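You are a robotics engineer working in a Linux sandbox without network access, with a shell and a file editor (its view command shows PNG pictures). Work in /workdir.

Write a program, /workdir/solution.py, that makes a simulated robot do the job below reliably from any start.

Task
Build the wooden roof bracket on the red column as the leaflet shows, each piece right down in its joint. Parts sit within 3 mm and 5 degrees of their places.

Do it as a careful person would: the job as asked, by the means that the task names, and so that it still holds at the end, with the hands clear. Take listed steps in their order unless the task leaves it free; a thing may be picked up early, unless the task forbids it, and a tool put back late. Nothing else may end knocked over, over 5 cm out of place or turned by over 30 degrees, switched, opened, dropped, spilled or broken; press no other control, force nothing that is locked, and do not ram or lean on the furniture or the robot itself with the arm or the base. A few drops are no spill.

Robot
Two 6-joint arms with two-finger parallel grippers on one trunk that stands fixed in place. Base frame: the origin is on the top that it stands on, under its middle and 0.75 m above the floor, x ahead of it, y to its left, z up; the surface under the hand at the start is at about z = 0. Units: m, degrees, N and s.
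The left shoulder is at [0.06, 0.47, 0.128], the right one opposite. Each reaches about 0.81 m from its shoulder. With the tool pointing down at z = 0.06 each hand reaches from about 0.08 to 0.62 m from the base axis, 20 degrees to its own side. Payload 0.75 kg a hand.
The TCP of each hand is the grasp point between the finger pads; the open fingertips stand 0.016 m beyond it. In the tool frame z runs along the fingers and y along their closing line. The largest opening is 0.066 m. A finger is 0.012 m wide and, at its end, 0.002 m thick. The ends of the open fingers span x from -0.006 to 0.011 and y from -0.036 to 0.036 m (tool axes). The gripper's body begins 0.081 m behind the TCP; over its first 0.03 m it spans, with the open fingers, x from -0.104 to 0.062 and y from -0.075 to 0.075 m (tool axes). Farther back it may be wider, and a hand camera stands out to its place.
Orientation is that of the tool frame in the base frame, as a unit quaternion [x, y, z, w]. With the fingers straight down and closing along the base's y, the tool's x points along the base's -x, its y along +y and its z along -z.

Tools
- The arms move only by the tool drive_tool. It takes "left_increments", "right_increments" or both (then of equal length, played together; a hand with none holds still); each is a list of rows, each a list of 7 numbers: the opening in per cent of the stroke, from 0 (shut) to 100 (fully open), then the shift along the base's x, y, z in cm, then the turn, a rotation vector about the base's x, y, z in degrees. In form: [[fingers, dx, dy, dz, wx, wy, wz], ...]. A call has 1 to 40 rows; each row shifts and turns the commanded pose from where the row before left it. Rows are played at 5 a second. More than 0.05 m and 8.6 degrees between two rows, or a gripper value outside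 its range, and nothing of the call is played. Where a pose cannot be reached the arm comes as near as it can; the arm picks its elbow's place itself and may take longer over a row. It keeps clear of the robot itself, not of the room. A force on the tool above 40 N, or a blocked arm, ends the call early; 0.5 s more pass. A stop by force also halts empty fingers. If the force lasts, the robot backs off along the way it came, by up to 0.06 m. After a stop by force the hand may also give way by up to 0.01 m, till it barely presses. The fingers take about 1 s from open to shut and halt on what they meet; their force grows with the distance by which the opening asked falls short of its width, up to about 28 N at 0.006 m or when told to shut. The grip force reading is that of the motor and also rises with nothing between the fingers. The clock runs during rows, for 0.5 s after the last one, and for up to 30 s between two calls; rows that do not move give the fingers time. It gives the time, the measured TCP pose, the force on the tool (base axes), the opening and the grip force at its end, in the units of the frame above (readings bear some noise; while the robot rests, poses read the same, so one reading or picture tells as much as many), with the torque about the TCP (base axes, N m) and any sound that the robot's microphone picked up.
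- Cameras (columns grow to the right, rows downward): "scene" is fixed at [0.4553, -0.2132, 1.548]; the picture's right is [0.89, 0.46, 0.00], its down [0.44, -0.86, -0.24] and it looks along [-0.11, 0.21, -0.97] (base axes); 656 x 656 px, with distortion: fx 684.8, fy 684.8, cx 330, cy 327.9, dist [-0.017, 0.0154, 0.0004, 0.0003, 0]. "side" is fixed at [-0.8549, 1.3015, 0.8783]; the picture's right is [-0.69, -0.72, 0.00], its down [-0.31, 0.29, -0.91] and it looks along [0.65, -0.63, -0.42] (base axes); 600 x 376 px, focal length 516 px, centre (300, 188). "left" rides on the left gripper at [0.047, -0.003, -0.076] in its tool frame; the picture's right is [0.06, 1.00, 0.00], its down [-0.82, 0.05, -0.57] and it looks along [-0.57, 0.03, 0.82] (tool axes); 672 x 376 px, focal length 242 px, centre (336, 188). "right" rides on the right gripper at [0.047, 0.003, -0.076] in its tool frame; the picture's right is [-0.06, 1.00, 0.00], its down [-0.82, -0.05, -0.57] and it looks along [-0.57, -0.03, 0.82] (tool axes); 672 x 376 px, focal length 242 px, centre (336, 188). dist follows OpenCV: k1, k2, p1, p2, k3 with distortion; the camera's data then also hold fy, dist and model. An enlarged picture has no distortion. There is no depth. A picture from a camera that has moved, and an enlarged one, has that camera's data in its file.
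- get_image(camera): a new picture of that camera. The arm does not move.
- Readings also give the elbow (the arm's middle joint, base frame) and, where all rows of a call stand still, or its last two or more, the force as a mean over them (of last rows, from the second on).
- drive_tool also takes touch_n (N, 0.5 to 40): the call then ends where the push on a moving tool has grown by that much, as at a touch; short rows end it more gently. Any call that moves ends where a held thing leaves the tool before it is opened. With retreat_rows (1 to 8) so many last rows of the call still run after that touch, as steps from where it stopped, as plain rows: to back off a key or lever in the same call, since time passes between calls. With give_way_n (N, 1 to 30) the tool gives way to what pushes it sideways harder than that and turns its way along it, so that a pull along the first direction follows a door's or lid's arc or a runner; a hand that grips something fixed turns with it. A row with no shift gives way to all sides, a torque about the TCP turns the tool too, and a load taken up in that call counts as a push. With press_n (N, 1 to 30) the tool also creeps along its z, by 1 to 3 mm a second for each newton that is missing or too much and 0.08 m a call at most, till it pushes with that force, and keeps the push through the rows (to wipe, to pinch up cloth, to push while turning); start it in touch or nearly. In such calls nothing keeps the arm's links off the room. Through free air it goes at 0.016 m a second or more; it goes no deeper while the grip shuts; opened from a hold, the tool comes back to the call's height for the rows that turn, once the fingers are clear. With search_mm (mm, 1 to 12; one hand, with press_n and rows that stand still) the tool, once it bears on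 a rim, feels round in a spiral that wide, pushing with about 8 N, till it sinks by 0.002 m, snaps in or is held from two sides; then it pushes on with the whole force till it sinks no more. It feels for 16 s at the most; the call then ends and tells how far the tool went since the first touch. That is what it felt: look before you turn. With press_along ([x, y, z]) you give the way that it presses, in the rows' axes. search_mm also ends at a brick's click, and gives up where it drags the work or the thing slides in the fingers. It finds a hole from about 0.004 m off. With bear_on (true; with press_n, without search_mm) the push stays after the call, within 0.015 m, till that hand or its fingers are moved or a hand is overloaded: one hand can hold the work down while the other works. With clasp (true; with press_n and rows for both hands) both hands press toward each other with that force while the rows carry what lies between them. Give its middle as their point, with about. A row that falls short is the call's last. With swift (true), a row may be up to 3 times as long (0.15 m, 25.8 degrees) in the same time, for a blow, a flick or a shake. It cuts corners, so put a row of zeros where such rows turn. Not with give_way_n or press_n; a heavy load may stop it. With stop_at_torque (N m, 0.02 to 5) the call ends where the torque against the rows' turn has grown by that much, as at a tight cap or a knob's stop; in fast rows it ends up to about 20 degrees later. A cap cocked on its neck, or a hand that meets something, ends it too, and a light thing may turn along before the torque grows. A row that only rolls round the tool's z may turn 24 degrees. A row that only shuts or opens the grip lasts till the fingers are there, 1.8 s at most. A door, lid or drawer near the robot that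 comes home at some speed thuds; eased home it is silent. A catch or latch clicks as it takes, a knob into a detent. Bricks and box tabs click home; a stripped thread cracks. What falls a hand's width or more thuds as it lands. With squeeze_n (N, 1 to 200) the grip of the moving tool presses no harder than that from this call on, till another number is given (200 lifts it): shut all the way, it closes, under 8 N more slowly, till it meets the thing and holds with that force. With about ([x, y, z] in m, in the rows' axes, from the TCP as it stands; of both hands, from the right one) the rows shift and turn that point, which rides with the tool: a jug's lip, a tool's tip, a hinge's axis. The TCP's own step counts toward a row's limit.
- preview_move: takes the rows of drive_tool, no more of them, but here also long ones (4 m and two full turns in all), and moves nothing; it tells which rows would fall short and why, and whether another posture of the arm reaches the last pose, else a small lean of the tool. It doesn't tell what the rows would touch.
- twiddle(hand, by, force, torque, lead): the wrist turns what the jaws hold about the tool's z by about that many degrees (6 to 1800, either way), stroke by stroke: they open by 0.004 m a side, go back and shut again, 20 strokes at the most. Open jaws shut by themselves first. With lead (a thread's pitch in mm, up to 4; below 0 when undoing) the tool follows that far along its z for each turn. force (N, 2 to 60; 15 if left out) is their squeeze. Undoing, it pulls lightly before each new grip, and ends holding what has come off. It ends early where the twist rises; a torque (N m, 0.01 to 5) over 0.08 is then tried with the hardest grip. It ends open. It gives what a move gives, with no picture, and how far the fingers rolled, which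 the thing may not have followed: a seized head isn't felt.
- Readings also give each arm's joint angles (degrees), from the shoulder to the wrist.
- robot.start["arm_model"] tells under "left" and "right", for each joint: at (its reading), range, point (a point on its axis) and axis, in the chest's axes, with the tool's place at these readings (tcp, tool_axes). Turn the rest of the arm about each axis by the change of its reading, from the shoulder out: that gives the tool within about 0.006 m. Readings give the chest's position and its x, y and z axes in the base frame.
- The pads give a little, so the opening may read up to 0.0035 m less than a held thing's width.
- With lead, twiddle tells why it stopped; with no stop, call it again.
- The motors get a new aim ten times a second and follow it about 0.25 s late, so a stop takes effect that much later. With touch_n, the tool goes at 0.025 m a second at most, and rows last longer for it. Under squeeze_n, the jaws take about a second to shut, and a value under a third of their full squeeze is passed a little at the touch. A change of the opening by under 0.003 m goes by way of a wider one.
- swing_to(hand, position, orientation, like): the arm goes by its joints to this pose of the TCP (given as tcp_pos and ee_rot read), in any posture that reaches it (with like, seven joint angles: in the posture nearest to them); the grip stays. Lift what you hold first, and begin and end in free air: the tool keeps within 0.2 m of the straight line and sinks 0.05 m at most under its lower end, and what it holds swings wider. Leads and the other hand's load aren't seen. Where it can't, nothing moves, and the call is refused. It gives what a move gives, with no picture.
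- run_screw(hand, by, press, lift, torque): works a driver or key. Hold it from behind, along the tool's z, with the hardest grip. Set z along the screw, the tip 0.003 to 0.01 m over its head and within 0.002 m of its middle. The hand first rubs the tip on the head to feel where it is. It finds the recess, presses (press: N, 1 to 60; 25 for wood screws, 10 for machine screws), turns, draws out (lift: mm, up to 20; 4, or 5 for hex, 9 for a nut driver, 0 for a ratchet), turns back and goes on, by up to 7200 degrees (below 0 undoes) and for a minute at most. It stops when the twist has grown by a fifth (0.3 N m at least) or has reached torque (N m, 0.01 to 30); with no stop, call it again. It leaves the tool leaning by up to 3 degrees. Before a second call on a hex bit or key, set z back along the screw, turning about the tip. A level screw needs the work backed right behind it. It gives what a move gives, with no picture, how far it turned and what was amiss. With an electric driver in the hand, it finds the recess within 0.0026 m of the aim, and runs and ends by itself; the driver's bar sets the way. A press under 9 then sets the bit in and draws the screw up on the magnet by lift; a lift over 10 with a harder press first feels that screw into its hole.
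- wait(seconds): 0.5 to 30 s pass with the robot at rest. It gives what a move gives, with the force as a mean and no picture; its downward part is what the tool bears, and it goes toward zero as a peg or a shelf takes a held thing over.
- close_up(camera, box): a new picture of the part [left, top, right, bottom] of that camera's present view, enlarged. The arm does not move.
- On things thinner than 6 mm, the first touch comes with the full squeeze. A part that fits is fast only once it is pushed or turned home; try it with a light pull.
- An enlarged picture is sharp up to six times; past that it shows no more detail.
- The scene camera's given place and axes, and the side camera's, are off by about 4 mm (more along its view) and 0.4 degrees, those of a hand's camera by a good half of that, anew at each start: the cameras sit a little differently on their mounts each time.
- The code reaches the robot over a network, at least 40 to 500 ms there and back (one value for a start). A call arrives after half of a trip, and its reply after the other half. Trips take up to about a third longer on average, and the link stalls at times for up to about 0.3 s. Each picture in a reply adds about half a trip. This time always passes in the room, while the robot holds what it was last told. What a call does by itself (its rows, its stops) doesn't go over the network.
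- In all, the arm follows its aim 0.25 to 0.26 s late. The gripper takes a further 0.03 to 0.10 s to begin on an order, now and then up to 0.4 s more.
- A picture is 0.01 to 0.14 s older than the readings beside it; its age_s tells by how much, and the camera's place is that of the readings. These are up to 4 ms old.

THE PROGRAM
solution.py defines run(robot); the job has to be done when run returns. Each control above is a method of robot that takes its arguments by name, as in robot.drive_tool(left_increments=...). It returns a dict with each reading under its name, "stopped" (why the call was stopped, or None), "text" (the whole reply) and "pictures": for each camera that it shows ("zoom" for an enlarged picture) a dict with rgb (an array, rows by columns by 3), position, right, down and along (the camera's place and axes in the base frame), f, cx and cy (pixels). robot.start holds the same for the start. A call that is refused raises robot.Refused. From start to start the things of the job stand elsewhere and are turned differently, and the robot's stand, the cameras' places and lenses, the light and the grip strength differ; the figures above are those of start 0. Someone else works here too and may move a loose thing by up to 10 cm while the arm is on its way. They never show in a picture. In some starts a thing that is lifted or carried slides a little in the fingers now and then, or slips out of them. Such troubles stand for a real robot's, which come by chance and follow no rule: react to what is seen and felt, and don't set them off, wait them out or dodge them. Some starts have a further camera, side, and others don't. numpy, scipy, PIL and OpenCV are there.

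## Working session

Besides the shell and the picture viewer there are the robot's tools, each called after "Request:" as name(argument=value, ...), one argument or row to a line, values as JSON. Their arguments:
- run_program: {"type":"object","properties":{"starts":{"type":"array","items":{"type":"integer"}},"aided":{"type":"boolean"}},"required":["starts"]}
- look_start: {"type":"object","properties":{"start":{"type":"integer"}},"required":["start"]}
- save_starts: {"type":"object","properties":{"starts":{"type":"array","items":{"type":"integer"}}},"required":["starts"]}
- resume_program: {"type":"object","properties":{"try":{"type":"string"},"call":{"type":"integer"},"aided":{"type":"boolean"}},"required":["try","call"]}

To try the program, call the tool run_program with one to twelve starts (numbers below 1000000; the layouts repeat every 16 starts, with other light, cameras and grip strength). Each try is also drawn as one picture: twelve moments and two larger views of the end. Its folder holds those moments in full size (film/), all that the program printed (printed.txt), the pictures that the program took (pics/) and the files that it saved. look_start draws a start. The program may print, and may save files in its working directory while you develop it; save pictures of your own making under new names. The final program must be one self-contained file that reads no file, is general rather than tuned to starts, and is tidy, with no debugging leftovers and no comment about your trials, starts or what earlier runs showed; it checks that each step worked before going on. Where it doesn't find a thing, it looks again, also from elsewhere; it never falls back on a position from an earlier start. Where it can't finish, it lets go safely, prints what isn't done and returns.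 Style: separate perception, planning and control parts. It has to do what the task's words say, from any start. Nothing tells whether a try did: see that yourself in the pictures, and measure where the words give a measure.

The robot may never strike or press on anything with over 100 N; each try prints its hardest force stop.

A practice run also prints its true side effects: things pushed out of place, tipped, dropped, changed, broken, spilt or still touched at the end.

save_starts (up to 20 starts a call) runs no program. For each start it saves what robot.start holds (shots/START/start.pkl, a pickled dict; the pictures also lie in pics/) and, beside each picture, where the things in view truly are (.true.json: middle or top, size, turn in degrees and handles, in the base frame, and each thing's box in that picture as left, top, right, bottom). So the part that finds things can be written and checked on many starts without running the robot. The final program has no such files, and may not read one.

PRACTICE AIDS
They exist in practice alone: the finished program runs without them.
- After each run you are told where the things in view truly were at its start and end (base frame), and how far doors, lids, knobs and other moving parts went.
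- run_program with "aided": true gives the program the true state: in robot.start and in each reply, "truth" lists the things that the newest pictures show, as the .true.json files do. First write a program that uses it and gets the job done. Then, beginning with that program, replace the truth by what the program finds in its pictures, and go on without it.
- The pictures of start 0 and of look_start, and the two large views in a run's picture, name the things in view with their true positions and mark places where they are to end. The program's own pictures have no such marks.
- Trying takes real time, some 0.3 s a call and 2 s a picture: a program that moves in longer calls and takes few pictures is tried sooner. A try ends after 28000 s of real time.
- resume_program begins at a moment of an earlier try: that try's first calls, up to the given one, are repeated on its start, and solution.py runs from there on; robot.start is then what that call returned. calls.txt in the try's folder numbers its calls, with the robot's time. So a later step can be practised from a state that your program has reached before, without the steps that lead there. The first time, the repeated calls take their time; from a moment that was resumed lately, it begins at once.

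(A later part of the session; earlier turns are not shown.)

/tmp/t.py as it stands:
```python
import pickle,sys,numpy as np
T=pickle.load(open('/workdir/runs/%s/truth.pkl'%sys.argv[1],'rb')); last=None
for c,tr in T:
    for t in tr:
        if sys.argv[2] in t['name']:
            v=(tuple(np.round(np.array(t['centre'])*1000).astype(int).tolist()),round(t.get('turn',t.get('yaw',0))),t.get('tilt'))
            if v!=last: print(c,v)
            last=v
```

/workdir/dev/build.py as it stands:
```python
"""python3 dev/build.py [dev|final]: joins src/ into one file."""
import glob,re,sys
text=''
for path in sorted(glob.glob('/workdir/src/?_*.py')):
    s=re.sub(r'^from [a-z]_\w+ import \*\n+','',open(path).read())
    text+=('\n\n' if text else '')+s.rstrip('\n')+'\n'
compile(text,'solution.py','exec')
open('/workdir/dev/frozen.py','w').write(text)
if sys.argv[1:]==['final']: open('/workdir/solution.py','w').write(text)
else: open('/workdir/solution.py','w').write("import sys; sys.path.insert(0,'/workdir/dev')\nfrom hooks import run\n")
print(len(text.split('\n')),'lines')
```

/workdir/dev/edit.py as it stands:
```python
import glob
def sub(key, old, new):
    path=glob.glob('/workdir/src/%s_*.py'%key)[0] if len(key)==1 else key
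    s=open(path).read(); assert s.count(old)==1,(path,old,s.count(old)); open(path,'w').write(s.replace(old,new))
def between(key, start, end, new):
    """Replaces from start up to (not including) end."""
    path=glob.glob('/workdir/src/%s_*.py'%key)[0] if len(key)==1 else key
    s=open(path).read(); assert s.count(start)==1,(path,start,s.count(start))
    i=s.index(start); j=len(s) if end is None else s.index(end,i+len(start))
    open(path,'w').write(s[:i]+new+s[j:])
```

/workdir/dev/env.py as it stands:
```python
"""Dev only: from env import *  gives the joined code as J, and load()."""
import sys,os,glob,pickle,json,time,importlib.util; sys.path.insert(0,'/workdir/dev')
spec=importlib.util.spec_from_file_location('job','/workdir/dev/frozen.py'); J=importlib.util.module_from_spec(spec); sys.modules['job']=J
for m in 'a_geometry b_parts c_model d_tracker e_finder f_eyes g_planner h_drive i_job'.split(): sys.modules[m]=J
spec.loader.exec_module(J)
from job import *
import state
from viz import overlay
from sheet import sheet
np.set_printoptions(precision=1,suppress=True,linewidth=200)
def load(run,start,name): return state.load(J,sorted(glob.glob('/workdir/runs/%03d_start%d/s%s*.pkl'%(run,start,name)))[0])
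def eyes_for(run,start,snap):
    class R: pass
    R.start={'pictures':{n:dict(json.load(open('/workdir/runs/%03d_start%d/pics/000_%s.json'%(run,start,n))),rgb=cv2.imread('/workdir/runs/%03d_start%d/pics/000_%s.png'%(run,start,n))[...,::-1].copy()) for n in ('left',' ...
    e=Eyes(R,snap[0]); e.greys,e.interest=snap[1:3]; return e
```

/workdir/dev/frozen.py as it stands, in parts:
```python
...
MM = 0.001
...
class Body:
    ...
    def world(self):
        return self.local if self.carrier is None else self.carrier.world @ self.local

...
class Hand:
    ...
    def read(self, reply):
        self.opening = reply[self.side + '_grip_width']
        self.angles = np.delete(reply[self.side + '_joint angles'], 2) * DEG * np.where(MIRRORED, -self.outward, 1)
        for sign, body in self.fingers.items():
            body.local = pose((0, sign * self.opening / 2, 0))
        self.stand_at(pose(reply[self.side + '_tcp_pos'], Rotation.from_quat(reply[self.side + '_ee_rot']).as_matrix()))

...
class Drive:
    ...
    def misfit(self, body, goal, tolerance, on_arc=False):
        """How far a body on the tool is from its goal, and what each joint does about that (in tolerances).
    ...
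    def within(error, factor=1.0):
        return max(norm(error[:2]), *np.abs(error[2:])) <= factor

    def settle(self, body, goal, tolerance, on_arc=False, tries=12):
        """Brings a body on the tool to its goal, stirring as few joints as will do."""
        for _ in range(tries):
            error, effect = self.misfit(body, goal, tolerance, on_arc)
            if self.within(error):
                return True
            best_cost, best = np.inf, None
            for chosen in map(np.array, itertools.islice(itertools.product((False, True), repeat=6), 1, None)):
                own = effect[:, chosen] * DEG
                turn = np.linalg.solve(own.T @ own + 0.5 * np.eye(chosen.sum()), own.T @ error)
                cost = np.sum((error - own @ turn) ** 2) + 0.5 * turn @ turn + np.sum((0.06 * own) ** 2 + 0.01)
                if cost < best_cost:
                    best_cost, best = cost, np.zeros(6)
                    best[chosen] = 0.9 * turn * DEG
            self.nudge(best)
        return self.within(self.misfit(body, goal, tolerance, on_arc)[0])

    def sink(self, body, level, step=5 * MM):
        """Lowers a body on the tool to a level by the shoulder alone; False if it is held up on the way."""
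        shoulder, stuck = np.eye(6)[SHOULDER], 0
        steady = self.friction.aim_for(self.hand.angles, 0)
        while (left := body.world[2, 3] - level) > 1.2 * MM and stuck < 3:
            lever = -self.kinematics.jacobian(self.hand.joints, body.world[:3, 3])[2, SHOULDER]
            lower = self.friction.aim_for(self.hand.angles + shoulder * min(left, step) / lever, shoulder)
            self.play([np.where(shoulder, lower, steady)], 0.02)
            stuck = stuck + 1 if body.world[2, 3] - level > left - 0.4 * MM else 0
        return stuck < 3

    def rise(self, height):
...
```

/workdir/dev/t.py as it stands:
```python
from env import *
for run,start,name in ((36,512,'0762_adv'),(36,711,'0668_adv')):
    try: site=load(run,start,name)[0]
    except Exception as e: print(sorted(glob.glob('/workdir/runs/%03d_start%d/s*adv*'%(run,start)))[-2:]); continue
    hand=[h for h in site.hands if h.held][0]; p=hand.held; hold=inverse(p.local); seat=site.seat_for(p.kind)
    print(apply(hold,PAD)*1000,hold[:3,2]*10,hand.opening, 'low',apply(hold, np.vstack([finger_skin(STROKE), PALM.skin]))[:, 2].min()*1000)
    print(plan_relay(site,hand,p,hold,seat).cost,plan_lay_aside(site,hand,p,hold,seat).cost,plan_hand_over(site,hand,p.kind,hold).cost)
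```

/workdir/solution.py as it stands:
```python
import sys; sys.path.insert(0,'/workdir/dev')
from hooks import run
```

View /tmp/a.png

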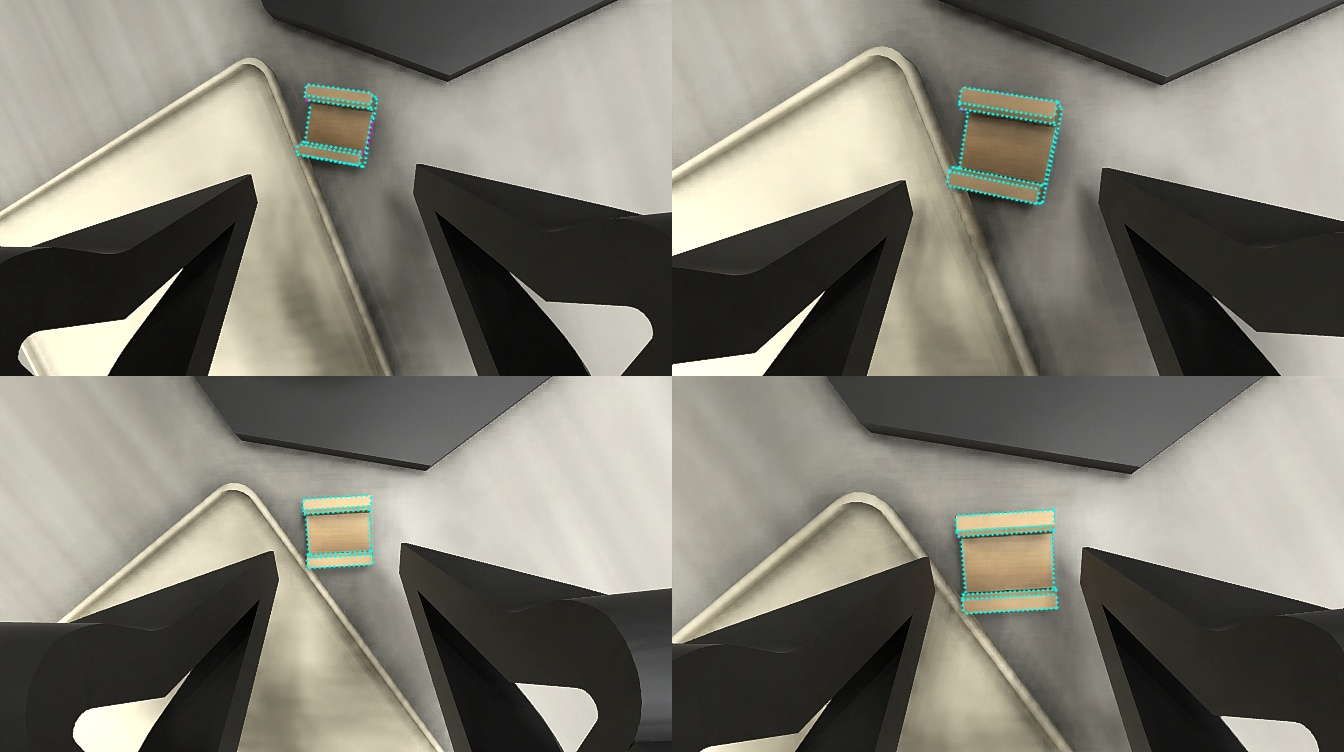

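```bash
cd /workdir; cat > /tmp/f.py <<'EOF'
import glob,pickle,numpy as np
F=[]
for d in sorted(glob.glob('runs/03[0-6]_start*')):
    try: M,L=pickle.load(open(d+'/moves.pkl','rb'))
    except Exception: continue
    for c,s,r in M:
        f=r[s+'_force']; F.append(f)
        if f[2]>17 or np.hypot(f[0],f[1])>17: print(d[5:],c,s,np.round(np.array(r[s+'_tcp_pos'])*1000),f,round(r[s+'_grip_width']*1000))
F=np.array(F); print(len(F),np.percentile(F[:,2],[0,1,50,90,99,99.9]),np.percentile(np.hypot(F[:,0],F[:,1]),[50,90,99,99.9]))
EOF
python3 /tmp/f.py | tail -60
```

```text
036_start713 329 left [482.  97. 166.] [-18.1, 16.3, -6.3] 46
036_start713 337 left [475.  95.  21.] [-12.8, 12.5, -2.5] 46
036_start713 338 left [476.  94.  24.] [-15.3, 12.6, -0.8] 46
036_start713 342 left [363.  59. 194.] [14.6, -20.2, 5.9] 27
036_start713 348 left [361.  58. 159.] [-10.9, 13.4, -5.1] 27
036_start713 349 left [361.  58. 161.] [11.9, -14.5, 1.5] 27
036_start713 364 left [438.  15.  45.] [25.3, -21.1, -2.4] 46
036_start713 465 left [305.  57. 194.] [-8.4, 15.5, -7.4] 15
036_start713 472 left [302.  46. 233.] [-9.8, 18.1, -9.7] 15
036_start713 482 left [130. 164.  32.] [-3.3, 14.4, 20.6] 15
036_start713 497 left [311.  88. 185.] [10.5, -13.4, 3.4] 15
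036_start713 598 left [312.  85. 176.] [11.5, -13.6, 1.4] 15
036_start713 599 left [312.  85. 176.] [11.4, -13.0, 2.1] 15
036_start713 634 left [312.  86. 167.] [11.8, -12.8, 1.7] 15
036_start713 713 left [312.  86. 169.] [11.6, -13.2, 1.9] 15
036_start713 866 right [ 444. -209.  356.] [-14.4, -10.9, -14.6] 66
036_start713 877 left [464.  59. 172.] [-17.7, 15.8, -6.6] 66
036_start713 895 left [574. 345. 254.] [-22.7, 4.9, -11.6] 66
036_start713 907 right [297.   8. 191.] [-9.5, -19.2, -8.2] 27
036_start713 913 right [304.   8. 159.] [-9.2, -18.1, -4.1] 27
036_start713 923 right [303.  10. 168.] [9.7, 18.1, 3.4] 27
036_start713 941 right [439. -54.  55.] [23.7, 17.1, -2.8] 39
036_start713 943 right [441. -56.  51.] [-15.2, -12.5, 1.6] 39
036_start713 951 right [455. -71.  79.] [-17.2, -11.1, -3.1] 27
036_start713 953 right [312. 110. 210.] [13.1, 24.6, 4.6] 27
036_start713 956 right [318. 107. 171.] [-12.5, -21.7, -6.7] 27
036_start713 974 right [317. 109. 158.] [-8.8, -18.4, -3.2] 27
036_start713 977 right [317. 109. 157.] [-11.3, -20.0, -6.0] 46
036_start713 1003 left [608. 650. 168.] [-25.2, -7.2, -7.4] 66
036_start713 1020 left [460. 101.  35.] [20.0, -17.8, -2.4] 52
036_start713 1040 right [222. -88. 411.] [6.5, -2.7, 17.5] 27
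036_start718 136 right [229.  -6. 160.] [7.6, 17.5, 1.7] 27
036_start718 158 right [185.  85. 190.] [-5.5, -16.8, -5.2] 27
036_start718 161 right [190.  86. 164.] [-6.1, -17.3, -5.1] 27
036_start718 181 right [190.  86. 150.] [-7.3, -17.1, -3.8] 27
036_start718 196 right [262.  56. 189.] [-4.4, -17.4, -5.5] 27
036_start718 203 right [259.  58. 157.] [-4.8, -18.6, -4.9] 27
036_start718 223 right [165.  17. 191.] [4.3, 20.3, 4.0] 27
036_start718 341 left [355.  63. 270.] [-16.4, 11.6, -7.6] 66
036_start718 365 left [413. -73.  37.] [-11.6, 16.5, 1.7] 46
036_start718 367 left [416. -84.  16.] [-13.1, 19.4, 1.4] 46
036_start718 372 left [411. -59.  67.] [15.0, -21.4, -1.6] 27
036_start718 401 right [289.  71. 224.] [-4.7, -18.8, -5.3] 28
036_start718 409 right [294.  74. 196.] [6.7, 24.9, 4.6] 28
036_start718 411 right [294.  73. 190.] [-6.1, -19.4, -7.0] 28
036_start718 412 right [294.  73. 196.] [6.6, 23.9, 5.1] 28
036_start718 413 right [293.  73. 194.] [4.4, 18.2, 4.1] 28
036_start718 414 right [293.  73. 192.] [5.3, 19.0, 4.6] 28
036_start718 418 right [293.  73. 193.] [5.6, 18.3, 4.8] 28
036_start718 422 right [293.  73. 192.] [5.2, 19.0, 1.3] 28
036_start718 429 right [293.  73. 193.] [7.1, 24.7, 4.8] 28
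036_start718 432 right [293.  73. 190.] [6.1, 20.4, 5.2] 27
036_start718 440 right [293.  68. 231.] [6.9, 21.9, 5.6] 46
036_start718 447 right [ 150. -355.   21.] [-3.1, 3.2, 21.9] 51
036_start718 448 right [ 150. -355.   21.] [-2.6, 5.7, 34.6] 51
036_start718 449 right [ 151. -355.   21.] [-2.8, 7.9, 37.3] 51
036_start718 456 right [ 150. -366.   22.] [1.0, 3.7, 21.2] 39
036_start718 526 left [239.  58. 223.] [-8.4, 14.9, -7.7] 15
036_start718 551 left [239.  54. 195.] [9.0, -19.2, 5.0] 15
8682 [-14.6     -8.719    0.6      5.3     11.419   23.1957] [ 5.99416383 16.00153118 24.85764009 30.78338056]
```

```bash
cd /workdir; sed -i 's/if f\[2\]>17 or np.hypot(f\[0\],f\[1\])>17/if f[2]>16/' /tmp/f.py; python3 /tmp/f.py | tail -50
```

```text
032_start35 1057 right [ 362. -276.   29.] [-8.9, -4.5, 19.9] 27
032_start46 541 right [ 149. -365.   21.] [1.0, 6.0, 23.1] 50
032_start46 553 right [ 359. -269.   20.] [-6.2, -4.1, 17.5] 27
032_start46 554 right [ 359. -269.   20.] [-3.9, -2.0, 18.4] 27
034_start513 573 left [157. 122.  20.] [-1.2, 3.2, 16.6] 27
034_start513 574 left [158. 122.  20.] [-1.5, 5.0, 17.0] 27
034_start513 575 left [158. 122.  20.] [-1.7, 8.8, 16.7] 27
034_start513 576 left [158. 121.  20.] [-1.3, 5.0, 21.4] 27
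034_start513 577 left [158. 121.  20.] [-1.4, 5.4, 23.4] 27
034_start513 578 left [158. 126.  20.] [-6.1, 16.0, 32.4] 41
036_start512 745 right [346.  64. 178.] [-7.2, -11.7, 22.6] 27
036_start512 748 right [350.  63. 158.] [-6.6, -12.9, 16.8] 24
036_start512 750 right [352.  62. 156.] [-3.8, -9.6, 18.3] 24
036_start512 751 right [353.  61. 156.] [-2.4, -8.0, 18.2] 24
036_start512 753 right [353.  61. 155.] [8.3, 4.0, 20.1] 24
036_start512 755 right [353.  61. 155.] [5.5, -1.0, 19.7] 24
036_start515 416 right [ 120. -130.   18.] [0.0, -10.2, 16.2] 27
036_start515 417 right [ 119. -136.   18.] [-4.4, -16.4, 25.7] 42
036_start515 495 right [ 347. -270.   29.] [-6.8, -1.5, 17.4] 27
036_start515 496 right [ 347. -270.   29.] [-8.6, -7.8, 18.6] 27
036_start516 223 left [123.  49.  14.] [0.6, 12.2, 16.9] 32
036_start518 404 right [ 297. -278.   26.] [-7.7, -5.5, 20.2] 15
036_start518 405 right [ 297. -278.   26.] [-10.0, -7.9, 17.8] 15
036_start518 406 right [ 297. -277.   25.] [-7.2, -4.9, 20.7] 15
036_start518 407 right [ 297. -277.   24.] [-7.6, -5.8, 16.5] 15
036_start518 408 right [ 298. -277.   24.] [-4.4, -4.1, 22.3] 15
036_start518 409 right [ 298. -277.   24.] [-5.4, -5.6, 23.5] 15
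036_start518 410 right [ 298. -277.   24.] [-10.5, -8.4, 25.1] 15
036_start518 411 right [ 293. -271.   24.] [-10.5, -2.2, 31.1] 32
036_start705 802 right [339.  65. 165.] [10.9, 15.2, 17.8] 27
036_start705 813 right [340.  71. 162.] [9.6, 7.0, 18.3] 27
036_start705 835 right [118.  14.  22.] [-1.9, -15.0, 19.4] 42
036_start705 948 left [118. 150.  22.] [-2.8, 6.9, 19.3] 15
036_start705 949 left [118. 150.  22.] [-0.7, 8.3, 17.6] 15
036_start705 950 left [118. 156.  20.] [-5.2, 11.7, 24.1] 30
036_start713 481 left [130. 165.  32.] [-3.7, 11.0, 16.3] 15
036_start713 482 left [130. 164.  32.] [-3.3, 14.4, 20.6] 15
036_start713 1038 right [224. -88. 411.] [7.0, -2.9, 16.7] 27
036_start713 1040 right [222. -88. 411.] [6.5, -2.7, 17.5] 27
036_start718 447 right [ 150. -355.   21.] [-3.1, 3.2, 21.9] 51
036_start718 448 right [ 150. -355.   21.] [-2.6, 5.7, 34.6] 51
036_start718 449 right [ 151. -355.   21.] [-2.8, 7.9, 37.3] 51
036_start718 456 right [ 150. -366.   22.] [1.0, 3.7, 21.2] 39
8682 [-14.6     -8.719    0.6      5.3     11.419   23.1957] [ 5.99416383 16.00153118 24.85764009 30.78338056]
```

```bash
cd /workdir; cat > /tmp/e2.py <<'EOF'
import sys; sys.path.insert(0,'/workdir/dev')
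from edit import *
sub('c',"""        self.opening = reply[self.side + '_grip_width']
""","""        self.opening = reply[self.side + '_grip_width']
        self.is_borne = reply[self.side + '_force'][2] > 17  # more than the joints' friction: it rests on something
""")
sub('h',"""        for _ in range(tries):
            error, effect = self.misfit(body, goal, tolerance, on_arc)
            if self.within(error):
                return True
""","""        for _ in range(tries):
            error, effect = self.misfit(body, goal, tolerance, on_arc)
            if self.within(error) or (self.hand.is_borne and goal[2, 3] < body.world[2, 3]):
                break
""")
sub('h',"""by the shoulder alone; False if it is held up on the way.\"\"\"""","""by the shoulder alone, unless it is held up on the way.\"\"\"""")
sub('h',"> 1.2 * MM and stuck < 3:","> 1.2 * MM and stuck < 3 and not self.hand.is_borne:")
sub('h',"""        return stuck < 3
""","")
EOF
python3 /tmp/e2.py && python3 dev/build.py && awk 'length>120' dev/frozen.py; grep -n "sink(" src/*.py; grep -E "CHAOS|SETBACK|PUT|HANDOVER|FIT|TEXT|SEAT|END" runs/036_start518/log.txt | cut -c1-170 | head -50
```

```text
2533 lines
src/h_drive.py:166:    def sink(self, body, level, step=5 * MM):
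src/i_job.py:73:            self.drive.sink(self.piece, self.target[2, 3] + level, 7 * MM)
src/i_job.py:93:            self.drive.sink(self.piece, self.target[2, 3] + 3.5 * MM)
src/i_job.py:95:        self.drive.sink(self.piece, self.target[2, 3] + LET_GO)
src/i_job.py:307:        drive.sink(piece, plan.frame[2, 3] - 10 * MM, 4 * MM)
c26 FIT right 1 large block [307.3 -17.1 85. ] cost 1.0
c27 CHAOS drop large block [331.7 -86.6 136.4]
c28 TEXT right joints allow a turn about the tool's z of: [130.0, -210.0] | heard: thud
c29 SETBACK the large block has slipped out
c56 TEXT right joints allow a turn about the tool's z of: [150.0, -190.0] | stopped in row 6 (right hand): the held thing left the tool; the commanded pose is now the mea
c56 SETBACK the right arm was stopped: stopped in row 6 (right hand): the held thing left the tool; the commanded pose is now the measured one
c77 HANDOVER right [206.6 47. 376.7] cost 2.3 pad [0. 0. 16.] z [ 0. 0. -57.3]
c91 FIT left 1 large block [307.3 -17.1 85. ] cost 1.1
c115 v30 built 0.90 SEAT [0.1 -0.1 -0.2 0. 0.2 -0.3] 0.94 each 194/251 746/791 L[0. 0.2 -0.3]
c124 FIT left 2 short green arm [307.3 -17.1 106. ] cost 1.1
c147 v39 built 0.93 SEAT [-0.3 0.3 0.1 0.2 0. 0.2] 0.89 each 189/204 371/383 373/415 L[0.1 -0.1 -0.1]
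c155 FIT left 3 short blue arm [307.4 -17.5 106.1] cost 1.4
c156 CHAOS drop short blue arm [309. 40.9 195.7]
c158 SETBACK the short blue arm has slipped out
c180 HANDOVER left [212.9 -62.2 293.5] cost 2.5 pad [-43. 0. 12.] z [19.6 0. -53.8]
c192 FIT right 3 short blue arm [307.3 -17.1 106. ] cost 0.9
c383 v79 held 0.88 built 0.68 ERR [-2.4 -1.5 36.2 -2.6 -0.6 1.8] SEAT [6.8 -2.5 -3.9 -7.3 1. -2.3] 0.19 each 191/210 224/264 35/181 L[0.4 -0.2 -1.5]
c385 v80 held 0.90 built 0.76 ERR [-3.2 1.4 36.7 -4.4 -0.6 1.8] SEAT [9.4 -0.7 -4.7 -6.9 6.1 -2.9] 0.35 each 183/194 138/163 40/112 L[0.3 -0.5 -1. ]
c385 SETBACK the short green arm is not down in its joint
c397 PUT right
c417 SETBACK the short green arm is not where it was
c442 SETBACK the short green arm is not where it was
c468 SETBACK no short green arm is in sight
c486 SETBACK the short green arm is not where it was
c496 SETBACK the short green arm is not where it was
c529 SETBACK no short green arm is in sight
c543 SETBACK the short green arm is not where it was
c567 SETBACK no short green arm is in sight
c584 SETBACK the short green arm is not where it was
c604 SETBACK no short green arm is in sight
c651 SETBACK the short green arm is not where it was
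c681 SETBACK the large block is not where it was
c713 SETBACK no large block is in sight
c732 SETBACK the large block is not where it was
c735 END cpu 254.408944876 built 0 t 1301.1
```

Request:
run_program(
  starts=[512,518,523,526],
  aided=true,
)

```text
start 512: the program ran to its end; ended at 531 s after 313 calls; force stops 0; side effects: none; picture: runs/037_start512/film.png
truly, at the start (base frame, m): model column middle [0.341, 0.118, 0.047], turned -89.0 degrees; large block middle [0.597, -0.267, 0.017], turned -62.0 degrees; short green arm middle [0.337, 0.46, 0.018], turned 171.0 degrees; short blue arm middle [0.463, 0.146, 0.014], turned 93.0 degrees; small block middle [0.446, -0.214, 0.014], turned -179.0 degrees; small block middle [0.175, -0.175, 0.01], turned -100.0 degrees; small block middle [0.24, -0.269, 0.014], turned 109.0 degrees; small block middle [0.275, -0.002, 0.01], turned -119.0 degrees; long green arm middle [0.338, 0.36, 0.018], turned -1.0 degrees; long blue arm middle [0.411, 0.62, 0.014], turned 179.0 degrees; small block middle [0.065, -0.271, 0.01], turned -74.0 degrees; small block middle [0.362, -0.116, 0.014], turned 115.0 degrees; small block middle [0.166, 0.131, 0.01], turned 30.0 degrees; small block middle [0.324, -0.384, 0.01], turned -44.0 degrees; green beam middle [0.336, 0.268, 0.015], turned -1.0 degrees; blue beam middle [0.339, 0.406, 0.015], turned -1.0 degrees
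truly, at the end (base frame, m): model column middle [0.341, 0.118, 0.047], turned -89.0 degrees; large block middle [0.34, 0.118, 0.102], turned 91.0 degrees; short green arm middle [0.341, 0.117, 0.12], turned -89.0 degrees; short blue arm middle [0.496, 0.163, 0.014], turned 89.0 degrees; small block middle [0.446, -0.214, 0.014], turned -179.0 degrees; small block middle [0.175, -0.175, 0.01], turned -100.0 degrees; small block middle [0.24, -0.269, 0.014], turned 109.0 degrees; small block middle [0.275, -0.002, 0.01], turned -119.0 degrees; long green arm middle [0.338, 0.36, 0.018], turned -1.0 degrees; long blue arm middle [0.411, 0.62, 0.014], turned 179.0 degrees; small block middle [0.065, -0.271, 0.01], turned -74.0 degrees; small block middle [0.362, -0.116, 0.014], turned 115.0 degrees; small block middle [0.166, 0.131, 0.01], turned 30.0 degrees; small block middle [0.324, -0.384, 0.01], turned -44.0 degrees; green beam middle [0.336, 0.269, 0.015], turned -1.0 degrees; blue beam middle [0.339, 0.406, 0.015], turned -1.0 degrees
Setback: the large block has slipped out.
Setback: the large block has slipped out.
Setback: the large block has slipped out.
Setback: the large block has slipped out.
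Setback: the short green arm has slipped out.
Setback: the short green arm has slipped out.
Setback: no short blue arm can be reached.
Setback: no short blue arm can be reached.
Setback: no short blue arm can be reached.
Setback: no short blue arm can be reached.
Setback: no short blue arm can be reached.
Setback: no short blue arm can be reached.
Setback: no short blue arm can be reached.
Setback: no short blue arm can be reached.
Setback: no short blue arm can be reached.
Setback: no short blue arm can be reached.
Setback: no short blue arm can be reached.
Setback: no short blue arm can be reached.
Setback: no short blue arm can be reached.
Setback: no short blue arm can be reached.
Setback: no short blue arm can be reached.
Setback: no short blue arm can be reached.
Setback: no short blue arm can be reached.
Setback: no short blue arm can be reached.
Setback: no short blue arm can be reached.
Setback: no short blue arm can be reached.
Not in place: short blue arm, small block, small block, small block, small block, long green arm, long blue arm, small block, small block, small block, small block, green beam, blue beam
built 2 calls 313 real s 695

start 518: the program ran to its end; ended at 2511 s after 1470 calls; force stops 0; side effects: none; picture: runs/037_start518/film.png
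truly, at the start (base frame, m): model column middle [0.305, -0.022, 0.047], turned 19.0 degrees; large block middle [0.282, -0.348, 0.021], turned 3.0 degrees; short green arm middle [0.288, 0.105, 0.014], turned 172.0 degrees; short blue arm middle [0.355, 0.226, 0.018], turned 0.0 degrees; small block middle [0.375, -0.335, 0.014], turned -50.0 degrees; small block middle [0.186, -0.068, 0.01], turned 176.0 degrees; small block middle [0.24, -0.233, 0.014], turned 100.0 degrees; small block middle [0.181, -0.281, 0.01], turned -175.0 degrees; long green arm middle [0.428, 0.017, 0.014], turned -100.0 degrees; long blue arm middle [0.357, 0.503, 0.014], turned -30.0 degrees; small block middle [0.328, -0.477, 0.01], turned -7.0 degrees; small block middle [0.091, -0.126, 0.01], turned -43.0 degrees; small block middle [0.209, -0.495, 0.01], turned 128.0 degrees; small block middle [0.6, -0.315, 0.01], turned 7.0 degrees; green beam middle [0.355, 0.18, 0.015], turned 0.0 degrees; blue beam middle [0.345, 0.357, 0.015], turned -176.0 degrees
truly, at the end (base frame, m): model column middle [0.305, -0.022, 0.047], turned 19.0 degrees; large block middle [0.305, -0.022, 0.102], turned 20.0 degrees; short green arm middle [0.305, -0.021, 0.12], turned -70.0 degrees; short blue arm middle [0.305, -0.021, 0.12], turned 20.0 degrees; small block middle [0.335, -0.105, 0.172], turned 110.0 degrees; small block middle [0.322, -0.069, 0.138], turned -70.0 degrees; small block middle [0.275, 0.062, 0.172], turned 110.0 degrees; small block middle [0.353, -0.004, 0.138], turned -160.0 degrees; long green arm middle [0.305, -0.022, 0.154], turned -70.0 degrees; long blue arm middle [0.305, -0.022, 0.154], turned 20.0 degrees; small block middle [0.257, -0.039, 0.138], turned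 20.0 degrees; small block middle [0.287, 0.027, 0.138], turned -70.0 degrees; small block middle [0.221, -0.052, 0.172], turned 24.0 degrees; small block middle [0.389, 0.008, 0.172], turned 20.0 degrees; green beam middle [0.305, -0.022, 0.185], turned -70.0 degrees; blue beam middle [0.296, -0.023, 0.199], turned 21.0 degrees
Setback: the large block has slipped out.
Setback: the short blue arm has slipped out.
Setback: the short blue arm is not where it was.
Setback: the left arm has not got to where it was sent.
Setback: the small block has slipped out.
Setback: the small block has slipped out.
Setback: the left arm was stopped: stopped in row 6 (left hand): the held thing left the tool; the commanded pose is now the measured one.
Setback: the green beam lies on another face than it seemed to.
Setback: the green beam lies on another face than it seemed to.
Setback: the green beam has slipped out.
Setback: the blue beam is not down in its joint.
Setback: the blue beam is not down in its joint.
Setback: the blue beam has slipped out.
Setback: no blue beam is in sight.
Setback: the blue beam is not where it was.
Setback: no blue beam is in sight.
Setback: no blue beam is in sight.
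Setback: the blue beam is not where it was.
Setback: no blue beam is in sight.
Setback: no blue beam is in sight.
Setback: no blue beam is in sight.
Setback: the blue beam is not where it was.
Setback: no blue beam is in sight.
Setback: no blue beam is in sight.
Setback: the blue beam is not where it was.
Setback: no blue beam is in sight.
Setback: no blue beam is in sight.
Not in place: blue beam
built 14 calls 1470 real s 2984

start 523: the program ran to its end; ended at 1687 s after 1087 calls; force stops 0; side effects: none; picture: runs/037_start523/film.png
truly, at the start (base frame, m): model column middle [0.326, 0.2, 0.047], turned -89.0 degrees; large block middle [0.46, 0.188, 0.017], turned 37.0 degrees; short green arm middle [0.284, 0.618, 0.018], turned -25.0 degrees; short blue arm middle [0.39, 0.442, 0.018], turned -4.0 degrees; small block middle [0.345, -0.161, 0.014], turned -14.0 degrees; small block middle [0.163, -0.021, 0.01], turned 95.0 degrees; small block middle [0.131, -0.279, 0.01], turned 126.0 degrees; small block middle [0.257, -0.28, 0.01], turned -180.0 degrees; long green arm middle [0.325, 0.483, 0.018], turned 2.0 degrees; long blue arm middle [0.31, 0.725, 0.014], turned -165.0 degrees; small block middle [0.369, -0.316, 0.01], turned 110.0 degrees; small block middle [0.646, -0.104, 0.01], turned 40.0 degrees; small block middle [0.202, 0.179, 0.01], turned -94.0 degrees; small block middle [0.361, 0.102, 0.01], turned -179.0 degrees; green beam middle [0.248, 0.314, 0.011], turned -180.0 degrees; blue beam middle [0.323, 0.529, 0.015], turned 2.0 degrees
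truly, at the end (base frame, m): model column middle [0.326, 0.2, 0.047], turned -89.0 degrees; large block middle [0.326, 0.2, 0.102], turned -90.0 degrees; short green arm middle [0.326, 0.2, 0.12], turned 91.0 degrees; short blue arm middle [0.326, 0.2, 0.12], turned 1.0 degrees; small block middle [0.327, 0.111, 0.172], turned 91.0 degrees; small block middle [0.325, 0.251, 0.138], turned 91.0 degrees; small block middle [0.275, 0.199, 0.138], turned -179.0 degrees; small block middle [0.237, 0.199, 0.172], turned 1.0 degrees; long green arm middle [0.326, 0.199, 0.154], turned -89.0 degrees; long blue arm middle [0.326, 0.2, 0.154], turned 1.0 degrees; small block middle [0.324, 0.289, 0.172], turned -89.0 degrees; small block middle [0.415, 0.201, 0.172], turned -179.0 degrees; small block middle [0.327, 0.149, 0.138], turned -89.0 degrees; small block middle [0.376, 0.2, 0.138], turned -179.0 degrees; green beam middle [0.325, 0.2, 0.185], turned 91.0 degrees; blue beam middle [0.325, 0.2, 0.185], turned 1.0 degrees
Setback: the large block has slipped out.
Setback: the short green arm has slipped out.
Setback: the small block has slipped out.
Setback: the fingers do not get down beside the small block.
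Setback: the small block has slipped out.
Setback: the small block has slipped out.
Setback: the small block has slipped out.
Setback: the long blue arm has slipped out.
Setback: the long blue arm is not where it was.
Setback: the small block has slipped out.
Setback: the small block has slipped out.
Setback: the small block has slipped out.
Setback: the small block has slipped out.
Setback: the small block has slipped out.
Setback: the green beam lies on another face than it seemed to.
Setback: the green beam lies on another face than it seemed to.
The bracket is built.
built 15 calls 1087 real s 2163

start 526: the program ran to its end; ended at 833 s after 617 calls; force stops 0; side effects: none; picture: runs/037_start526/film.png
truly, at the start (base frame, m): model column middle [0.21, 0.039, 0.047], turned -156.0 degrees; large block middle [0.365, -0.341, 0.021], turned 10.0 degrees; short green arm middle [0.282, 0.514, 0.014], turned -6.0 degrees; short blue arm middle [0.297, 0.225, 0.018], turned 1.0 degrees; small block middle [0.416, -0.09, 0.01], turned -75.0 degrees; small block middle [0.126, -0.287, 0.01], turned 74.0 degrees; small block middle [0.247, -0.114, 0.01], turned -7.0 degrees; small block middle [0.257, -0.465, 0.01], turned 81.0 degrees; long green arm middle [0.297, 0.271, 0.018], turned 1.0 degrees; long blue arm middle [0.295, 0.409, 0.018], turned 1.0 degrees; small block middle [0.15, -0.368, 0.01], turned -33.0 degrees; small block middle [0.073, -0.122, 0.01], turned -144.0 degrees; small block middle [0.171, -0.1, 0.01], turned 175.0 degrees; small block middle [0.317, -0.48, 0.01], turned 7.0 degrees; green beam middle [0.298, 0.179, 0.015], turned 1.0 degrees; blue beam middle [0.296, 0.317, 0.015], turned 1.0 degrees
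truly, at the end (base frame, m): model column middle [0.21, 0.039, 0.047], turned -156.0 degrees; large block middle [0.21, 0.039, 0.102], turned 114.0 degrees; short green arm middle [0.21, 0.04, 0.12], turned -67.0 degrees; short blue arm middle [0.21, 0.039, 0.12], turned -157.0 degrees; small block middle [0.175, 0.122, 0.172], turned -67.0 degrees; small block middle [0.245, -0.042, 0.172], turned 113.0 degrees; small block middle [0.23, -0.007, 0.138], turned 114.0 degrees; small block middle [0.292, 0.074, 0.172], turned -157.0 degrees; long green arm middle [0.21, 0.04, 0.154], turned -67.0 degrees; long blue arm middle [0.21, 0.039, 0.154], turned -157.0 degrees; small block middle [0.128, 0.004, 0.172], turned -157.0 degrees; small block middle [0.257, 0.059, 0.138], turned -157.0 degrees; small block middle [0.19, 0.087, 0.138], turned -67.0 degrees; small block middle [0.163, 0.019, 0.138], turned 23.0 degrees; green beam middle [0.211, 0.039, 0.185], turned -67.0 degrees; blue beam middle [0.21, 0.039, 0.185], turned -157.0 degrees
Setback: the short blue arm has slipped out.
Setback: the small block has slipped out.
Setback: the green beam has slipped out.
Setback: the green beam has slipped out.
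The bracket is built.
built 15 calls 617 real s 1250
```

```bash
cd /workdir; grep -E "CHAOS|SETBACK|PICK|PUT|HANDOVER|FIT|TEXT|FOUND|SEAT|END" runs/037_start512/log.txt | cut -c1-200 | sed -n '1,75p' | tail -42; python3 /tmp/t.py 037_start512 'short blue arm'
```

```text
c217 v43 FOUND 14 missing {} tilted [('short green arm', 90)] TRUE [('short green arm', [380, 302, 12], 90)]
c217 PICK left short green arm [373.7 290.7 9.6] cost 11.3 tool z [14.8 -55.3 -0. ] pad [-28.6 3.4 11. ] manner 0 t 340
c227 HANDOVER left [229.2 -72. 292. ] cost 2.3 pad [43. -0. 12.] z [-9.9 0. -56.4]
c240 PUT right
c251 PICK left short green arm [119.6 -2.2 14. ] cost 3.7 tool z [ 9.9 0. -56.4] pad [-43. 0. 12.] manner 0 t 401
c262 SETBACK the short green arm has slipped out
c274 v56 FOUND 14 missing {} tilted [] TRUE []
c274 PICK left short green arm [121.4 0.8 14. ] cost 3.6 tool z [ 9.9 0. -56.4] pad [-43. 0. 12.] manner 0 t 437
c285 FIT left 2 short green arm [336. 106.8 106.9] cost 0.9
c310 v65 built 0.93 SEAT [-0.8 -0.1 0.2 0.2 0.3 0.2] 0.92 each 150/168 341/357 414/446 L[0. -0. 0.2]
c310 PICK none
c310 SETBACK no short blue arm can be reached
c310 PICK none
c310 SETBACK no short blue arm can be reached
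c310 PICK none
c310 SETBACK no short blue arm can be reached
c310 PICK none
c310 SETBACK no short blue arm can be reached
c310 PICK none
c310 SETBACK no short blue arm can be reached
c310 PICK none
c310 SETBACK no short blue arm can be reached
c310 PICK none
c310 SETBACK no short blue arm can be reached
c310 PICK none
c310 SETBACK no short blue arm can be reached
c310 PICK none
c310 SETBACK no short blue arm can be reached
c310 PICK none
c310 SETBACK no short blue arm can be reached
c310 PICK none
c310 SETBACK no short blue arm can be reached
c310 PICK none
c310 SETBACK no short blue arm can be reached
c310 PICK none
c310 SETBACK no short blue arm can be reached
c310 PICK none
c310 SETBACK no short blue arm can be reached
c310 PICK none
c310 SETBACK no short blue arm can be reached
c310 PICK none
c310 SETBACK no short blue arm can be reached
1 ((463, 146, 14), 93, 0)
24 ((487, 161, 14), 104, 0)
25 ((488, 162, 14), 102, 0)
51 ((495, 164, 14), 88, 0)
72 ((495, 164, 14), 89, 0)
73 ((496, 164, 14), 89, 0)
100 ((496, 163, 14), 89, 0)
```

```bash
cd /workdir; n=$(grep -n "PICK .* green beam" runs/037_start518/log.txt | head -1 | cut -d: -f1); tail -n +$n runs/037_start518/log.txt | cut -c1-210 | head -150
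```

```text
c645 PICK left green beam [361.9 187.5 15. ] cost 3.3 tool z [ 9.9 0. -56.4] pad [-28. 0. 12.] manner 0 t 858
c646 travel left off [-1.7 2.1 0.1]
c647 v174 F l d[8 16 1] t[-2 2 -2] loose 0.93 built 0.09 L[0.4 -0.3 -0.1]
c648 v175 built 0.09 each 5/51 0/0 0/0 0/0 0/0 0/0 0/0 0/0 0/0 0/0 0/0 0/0 0/0 0/0 L[0.4 -0.3 -0.1]
c648 turned False tilt 0
c650 v176 loose 0.98 built 0.04 L[0.4 -0.3 -0.1]
c651 settle 1 True [0.2 -0.1 -0.3 0.3 -0. 0.2]
c654 TEXT left joints allow a turn about the tool's z of: [230.0, -110.0] | stopped in row 6 (left hand): the held thing left the tool; the commanded pose is now the measured one
c654 SETBACK the left arm was stopped: stopped in row 6 (left hand): the held thing left the tool; the commanded pose is now the measured one
c656 travel left off [2.8 -4.1 4.1]
c658 travel right off [0.5 0.8 -4.8]
c664 v177 FOUND 1 missing {'green beam': 1} tilted [] TRUE []
c665 travel left off [-2.6 -0.6 -1.7]
c666 v178 F l d[-3 31 18] t[-2 2 0] loose 0.90 built 0.00 L[0.4 -0.3 -0.1]
c667 v179 FOUND 2 missing {} tilted [] TRUE []
c667 v180 FOUND 2 missing {} tilted [] TRUE []
c667 PICK left green beam [354.9 189.7 24.2] cost 3.5 tool z [ 9.9 0. -56.4] pad [-28. 0. 12.] manner 0 t 904
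c668 travel left off [2. 1.3 2.5]
c669 v181 F l d[6 16 11] t[-1 -3 -1] loose 0.95 built 0.09 L[0.4 -0.3 -0.1]
c670 v182 built 0.03 each 2/64 0/0 0/0 0/0 0/0 0/0 0/0 0/0 0/0 0/0 0/0 0/0 0/0 0/0 L[0.4 -0.3 -0.1]
c670 turned True tilt 177
c670 SETBACK the green beam lies on another face than it seemed to
c670 PICK left green beam [355.9 187.5 22.9] cost 10.5 tool z [0. 0. 57.3] pad [-20. 0. 7.5] manner 0 t 914
c671 travel left off [0.1 -0.9 2.7]
c672 v183 F l d[4 16 2] t[2 -1 -2] loose 0.84 built 0.52 L[0.4 -0.3 -0.1]
c673 v184 built 0.68 each 46/65 0/0 0/0 0/0 0/0 0/0 0/0 0/0 0/0 0/0 0/0 0/0 0/0 0/0 L[0.4 -0.3 -0.1]
c673 turned True tilt 2
c673 SETBACK the green beam lies on another face than it seemed to
c673 PICK left green beam [356.5 187.8 19.5] cost 3.5 tool z [ 9.9 0. -56.4] pad [-28. 0. 12.] manner 0 t 920
c674 travel left off [-0.3 3.1 -1.8]
c675 v185 F l d[5 16 3] t[1 -2 -1] loose 0.93 built 0.21 L[0.4 -0.3 -0.1]
c676 v186 built 0.22 each 15/65 0/0 0/0 0/0 0/0 0/0 0/0 0/0 0/0 0/0 0/0 0/0 0/0 0/0 L[0.4 -0.3 -0.1]
c676 turned False tilt 0
c678 v187 loose 0.86 built 0.32 L[0.4 -0.3 -0.1]
c682 v188 inhand 0.88 pad [28. 0.1 13. ] axis z [-9.7 -0. -56.5] w 14.8
c682 FIT left 14 green beam [308.2 -17.5 174. ] cost 1.1
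c683 CHAOS drop green beam [334. 115. 232.7]
c684 TEXT left joints allow a turn about the tool's z of: [80.0, -270.0] | heard: thud
c685 SETBACK the green beam has slipped out
c688 travel left off [-0.1 1.1 4.4]
c695 v189 FOUND 1 missing {'green beam': 1} tilted [] TRUE [('green beam', [260, 125, 8], 90)]
c697 travel left off [-2.4 0.9 -3. ]
c698 v190 F l d[5 13 13] t[-3 0 -1] loose 0.89 built 0.25 L[0.3 -0.3 -0.4]
c699 v191 FOUND 2 missing {} tilted [('green beam', 89)] TRUE [('green beam', [260, 125, 8], 90)]
c699 v192 FOUND 2 missing {} tilted [('green beam', 89)] TRUE [('green beam', [260, 125, 8], 90)]
c699 PICK left green beam [258.6 125.7 20.7] cost 10.3 tool z [14.8 -55.3 0. ] pad [-20.9 3.4 11. ] manner 0 t 960
c701 travel left off [1.4 0.1 2.6]
c702 v193 F l d[6 15 11] t[2 0 -1] loose 0.95 built 0.05 L[0. 0. 0.]
c703 v194 built 0.05 each 4/82 0/0 0/0 0/0 0/0 0/0 0/0 0/0 0/0 0/0 0/0 0/0 0/0 0/0 L[0. 0. 0.]
c703 turned False tilt 91
c705 v195 loose 0.92 built 0.14 L[0. 0. 0.]
c706 settle 1 True [-0.4 -0.8 0.2 -0.3 -0.1 -0. ]
c711 settle 4 False [0.6 -1.3 2.3 0.3 -0. -0.1]
c714 v196 inhand 0.90 pad [-19.4 1.2 11. ] axis z [13.6 -55.7 -0.2] w 21.2
c714 HANDOVER left [284.4 -29.2 294.4] cost 2.6 pad [28. -0. 12.] z [-9.9 0. -56.4]
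c716 travel left off [1.2 -0.1 -5.8]
c717 v197 inhand 0.93 pad [-19.5 1.7 11. ] axis z [13.9 -55.6 -0.6] w 21.2
c719 travel right off [0.4 -0. 0. ]
c720 v198 F r d[6 13 9] t[-1 4 -2] loose 0.93 built 0.83 L[0. 0. 0.]
c722 v199 loose 0.96 built 0.82 L[0. 0. 0.]
c724 settle 2 True [-0.5 -0.6 -0.1 -0.2 0.1 -0.1]
c726 settle 1 True [0.2 0.4 0.2 -0.1 -0. -0. ]
c730 v200 inhand 0.94 pad [29.5 -0. 13.9] axis z [-9.5 1.5 -56.5] w 14.8
c730 FIT right 14 green beam [308.6 -17.2 174. ] cost 0.9
c731 travel left off [0.6 -0.8 1.1]
c732 travel right off [1.6 0.1 -1.9]
c733 v201 F r d[5 1 -2] t[1 2 -2] held 0.89 built 0.93 ERR [-12.1 4.9 32.4 -5.1 -4.1 -0.7] L[0.1 -0.3 0.1]
c737 v202 F held 0.96 l d[9 10 2] t[4 0 0] built 0.91 ERR [1.4 1.9 17.6 -1. -0.7 -0.1] L[-0.2 -0.2 0.2]
c740 settle 3 True [-0.3 0.9 0.3 0.2 -0.7 -0.3]
c742 v203 held 0.95 built 0.93 ERR [-1. 0.2 8.3 -0.9 2.2 0.1] L[-0.1 -0.2 0.4]
c754 settle 12 False [-0.2 -0.3 -0.1 -0.4 -1.1 0.1]
c756 v204 held 0.93 built 0.93 ERR [0.2 0.3 11.1 -0.3 0.3 -0.1] L[-0. -0.1 0.5]
c757 sink 1 None -0.8
c759 v205 held 0.98 built 0.93 ERR [0.8 0.1 3.6 0.6 0.7 0.1] L[0. -0.1 0.2]
c759 sink 0 None 0.1
c760 sink 1 None 0.8
c764 v206 built 0.91 SEAT [1.1 -0.3 0. 0.4 0. 0.3] 0.92 each 37/45 50/63 48/63 53/58 54/58 90/96 97/107 63/68 230/261 218/237 43/59 116/123 274/282 142/145 517/562 L[-0.2 -0.2 0.4]
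c764 PICK left blue beam [345.6 365.6 15. ] cost 4.7 tool z [-23.3 0. -52.3] pad [-55. 0. 12.] manner 0 t 1055
c765 travel left off [2.1 -0. 2.2]
c766 v207 F l d[11 12 5] t[0 3 -1] loose 0.95
c767 v208 each 0/0 0/0 0/0 0/0 0/0 0/0 0/0 0/0 0/0 0/0 0/0 0/0 0/0 0/0 0/0
c767 turned False tilt 0
c769 v209 loose 0.98
c773 v210 inhand 0.97 pad [-55.8 -0.1 11.6] axis z [-22.3 0.2 -52.8] w 14.9
c773 PUT left
c774 travel right off [-1. 2.4 -0.9]
c775 travel left off [2.5 -0.4 -0.2]
c776 v211 F l d[8 16 2] t[1 2 0] held 0.95 built 0.87 ERR [190.9 -22.7 -129.1 -0.5 -2. 49.4] L[-0.2 -0.2 0.4]
c784 sink 7 None 5.2
c786 down at [117.5 -55.5 11. ]
c786 PICK right blue beam [117.5 -55.5 11. ] cost 3.2 tool z [ 9.9 0. -56.4] pad [-28. 0. 12.] manner 0 t 1093
c787 travel left off [-0.6 -0. 2.5]
c788 travel right off [1.2 2.4 -1.8]
c789 v212 F r d[6 10 0] t[1 0 -3] loose 0.97 built 0.38 L[-0.2 -0.2 0.4]
c790 v213 built 0.17 each 1/3 0/0 0/0 0/0 0/0 0/0 0/0 0/0 0/0 0/0 0/0 0/0 0/0 0/0 0/0 L[-0.2 -0.2 0.4]
c790 turned False tilt 0
c792 v214 loose 0.97 built 0.00 L[-0.2 -0.2 0.4]
c796 v215 inhand 0.93 pad [29.2 0.1 11.5] axis z [-9.3 0.4 -56.5] w 14.8
c796 FIT right 15 blue beam [307.3 -17.1 174. ] cost 0.9
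c797 travel right off [-0.1 -3. -1.2]
c798 v216 F r d[8 2 0] t[2 0 -2] held 0.87 built 0.94 ERR [6.3 17.7 57.6 -2.5 3.5 -2.3] L[0.4 -0.4 0. ]
c802 v217 F held 0.89 MOVED [4.4 -0.6 0.5 -1.4 0.4 0.1] l d[8 9 -4] t[3 2 -1] built 0.89 ERR [7. -2.8 31.4 -2.3 1.5 0.1] L[-0.2 -0.2 0.6]
c805 settle 3 True [0.2 0.9 -0.8 0.9 -0.6 -0.5]
c807 v218 held 0.87 built 0.91 ERR [0.3 -0.4 26.2 -2. 1. 0. ] L[-0.1 -0.3 0.6]
c810 settle 3 True [0.2 -0.4 0.1 0.8 -0.4 0.4]
c812 v219 held 0.84 built 0.90 ERR [-0.1 0.6 26.2 -1.6 0.7 0. ] L[-0.1 -0.3 0.5]
c814 sink 2 None -0.7
c816 v220 held 0.78 built 0.88 ERR [-0.3 -0.7 12.3 -0.9 -0.5 -0.3] L[0.1 -0.4 0.6]
c818 settle 2 True [0.4 0.4 -0.9 0.5 0.9 0.7]
c820 v221 held 0.79 built 0.90 ERR [0.4 0.4 15.7 -1.1 0. 0.2] L[0.1 -0.3 0.4]
c821 sink 1 None -0.6
c823 v222 held 0.76 built 0.86 ERR [-0.4 -1.1 6.9 -0.7 -0.7 -0.1] L[0.2 -0.3 0.6]
c824 sink 1 None -1.1
c826 settle 2 True [0.8 0.5 0.3 -0.1 0.8 -0.4]
c828 v223 held 0.73 built 0.87 ERR [-0.1 -0.7 2.5 0.4 -0.5 -0.3] L[0.3 -0.3 0.5]
c828 sink 0 None 1.0
c832 v224 built 0.86 SEAT [-0. -1.7 0.4 -5.1 0.1 -0.1] 0.78 each 37/42 62/67 45/47 52/70 54/59 63/73 67/69 79/89 127/132 121/184 88/98 130/135 84/92 58/63 361/382 396/504 L[0.2 -0.1 0.3]
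c834 v225 built 0.90 SEAT [0.1 -1.7 0.4 -5.1 0.1 -0.1] 0.82 each 44/45 62/62 31/32 31/41 45/48 62/69 44/44 53/61 84/86 87/109 65/74 114/123 62/66 38/39 283/292 281/338 L[0.1 0.1 0.5]
c834 SETBACK the blue beam is not down in its joint
c834 PICK right blue beam [307.4 -16. 185.5] cost 2.9 tool z [ 9.9 0. -56.4] pad [-28. 0. 12.] manner 0 t 1144
c835 travel right off [0.6 -0.7 1.2]
c836 v226 F r d[5 4 0] t[2 -1 -2] loose 0.97 built 0.94 L[-0.6 0.2 0.1]
c837 v227 built 0.95 each 36/38 43/43 28/31 0/0 36/42 41/42 9/11 37/37 73/78 0/0 51/52 43/46 29/29 7/7 121/124 L[-0.7 0.1 0.1]
c837 turned False tilt 4
c839 v228 loose 0.95 built 0.96 L[-0.5 0.2 0. ]
c843 v229 inhand 0.97 pad [29.7 0.1 10.4] axis z [-9.8 0.6 -56.4] w 14.8
c843 FIT right 15 blue beam [306.5 -16.7 174. ] cost 0.9
c844 travel right off [-0.4 0.1 -0.1]
c845 v230 F r d[8 3 0] t[2 0 -2] held 0.98 built 0.95 ERR [3.7 4.7 58.1 -3.7 2.4 -0.1] L[0.4 -0. 0.7]
c849 v231 F held 0.87 MOVED [3.9 -0.5 0.6 -1.4 0.2 -0. ] l d[8 12 -7] t[2 2 -1] built 0.89 ERR [6.2 0.4 32.2 -2.1 1.5 0. ] L[0.4 0.4 0.9]
c856 settle 7 True [-0.1 0.4 0. 0.9 -0.9 -0.2]
c858 v232 held 0.82 built 0.92 ERR [0.8 0.4 25. -1.6 0.9 0.1] L[0.2 -0. 0.8]
c860 sink 2 None -2.3
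c862 v233 held 0.79 built 0.88 ERR [-0.2 -0.3 11.8 -0.2 -0.3 -0.1] L[0.2 -0.1 0.7]
c863 settle 1 True [0.7 0.1 0.7 -0. 0.5 0.2]
c865 v234 held 0.81 built 0.85 ERR [0.1 -0.1 13.2 -0.5 -0.1 -0. ] L[0.3 -0.2 0.6]
c868 sink 3 None 0.9
c870 v235 held 0.79 built 0.86 ERR [-0.5 -0.3 7.9 -0.5 -0.5 -0.1] L[0.2 -0.2 0.6]
c871 sink 1 None 0.7
c874 settle 3 True [0.3 -0.7 0.3 -0.1 1. -0. ]
c876 v236 held 0.77 built 0.86 ERR [0.4 -0.9 3.1 -0.3 -0.7 -0.4] L[0.3 -0.2 0.4]
c877 sink 1 None 0.2
c881 v237 built 0.86 SEAT [0.5 -1.1 0.3 -3.6 0. -0.3] 0.80 each 41/43 60/66 41/44 53/77 55/57 71/75 62/69 80/90 121/131 126/193 98/101 119/133 93/97 56/63 362/397 369/456 L[0.3 -0.2 0.3]
c883 v238 built 0.89 SEAT [0.6 -1.8 0.5 -5.5 0. -0.3] 0.83 each 45/46 59/60 30/33 32/45 41/46 58/63 44/46 58/62 87/94 90/117 72/79 106/118 61/65 36/37 275/287 279/335 L[0.1 0.2 0.7]
c883 SETBACK the blue beam is not down in its joint
c883 PICK right blue beam [306.7 -16.3 185.5] cost 2.9 tool z [ 9.9 0. -56.4] pad [-28. 0. 12.] manner 0 t 1180
c884 travel right off [0.9 -0.4 0.1]
c885 v239 F r d[4 4 -1] t[3 -1 -2] loose 0.97 built 0.95 L[-0.6 0.2 -0.3]
c886 v240 built 0.96 each 39/41 42/42 29/31 0/0 38/42 41/42 10/11 35/36 74/77 0/0 51/52 44/45 33/33 9/9 119/124 L[-0.7 0.2 -0.3]
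c886 turned False tilt 4
```

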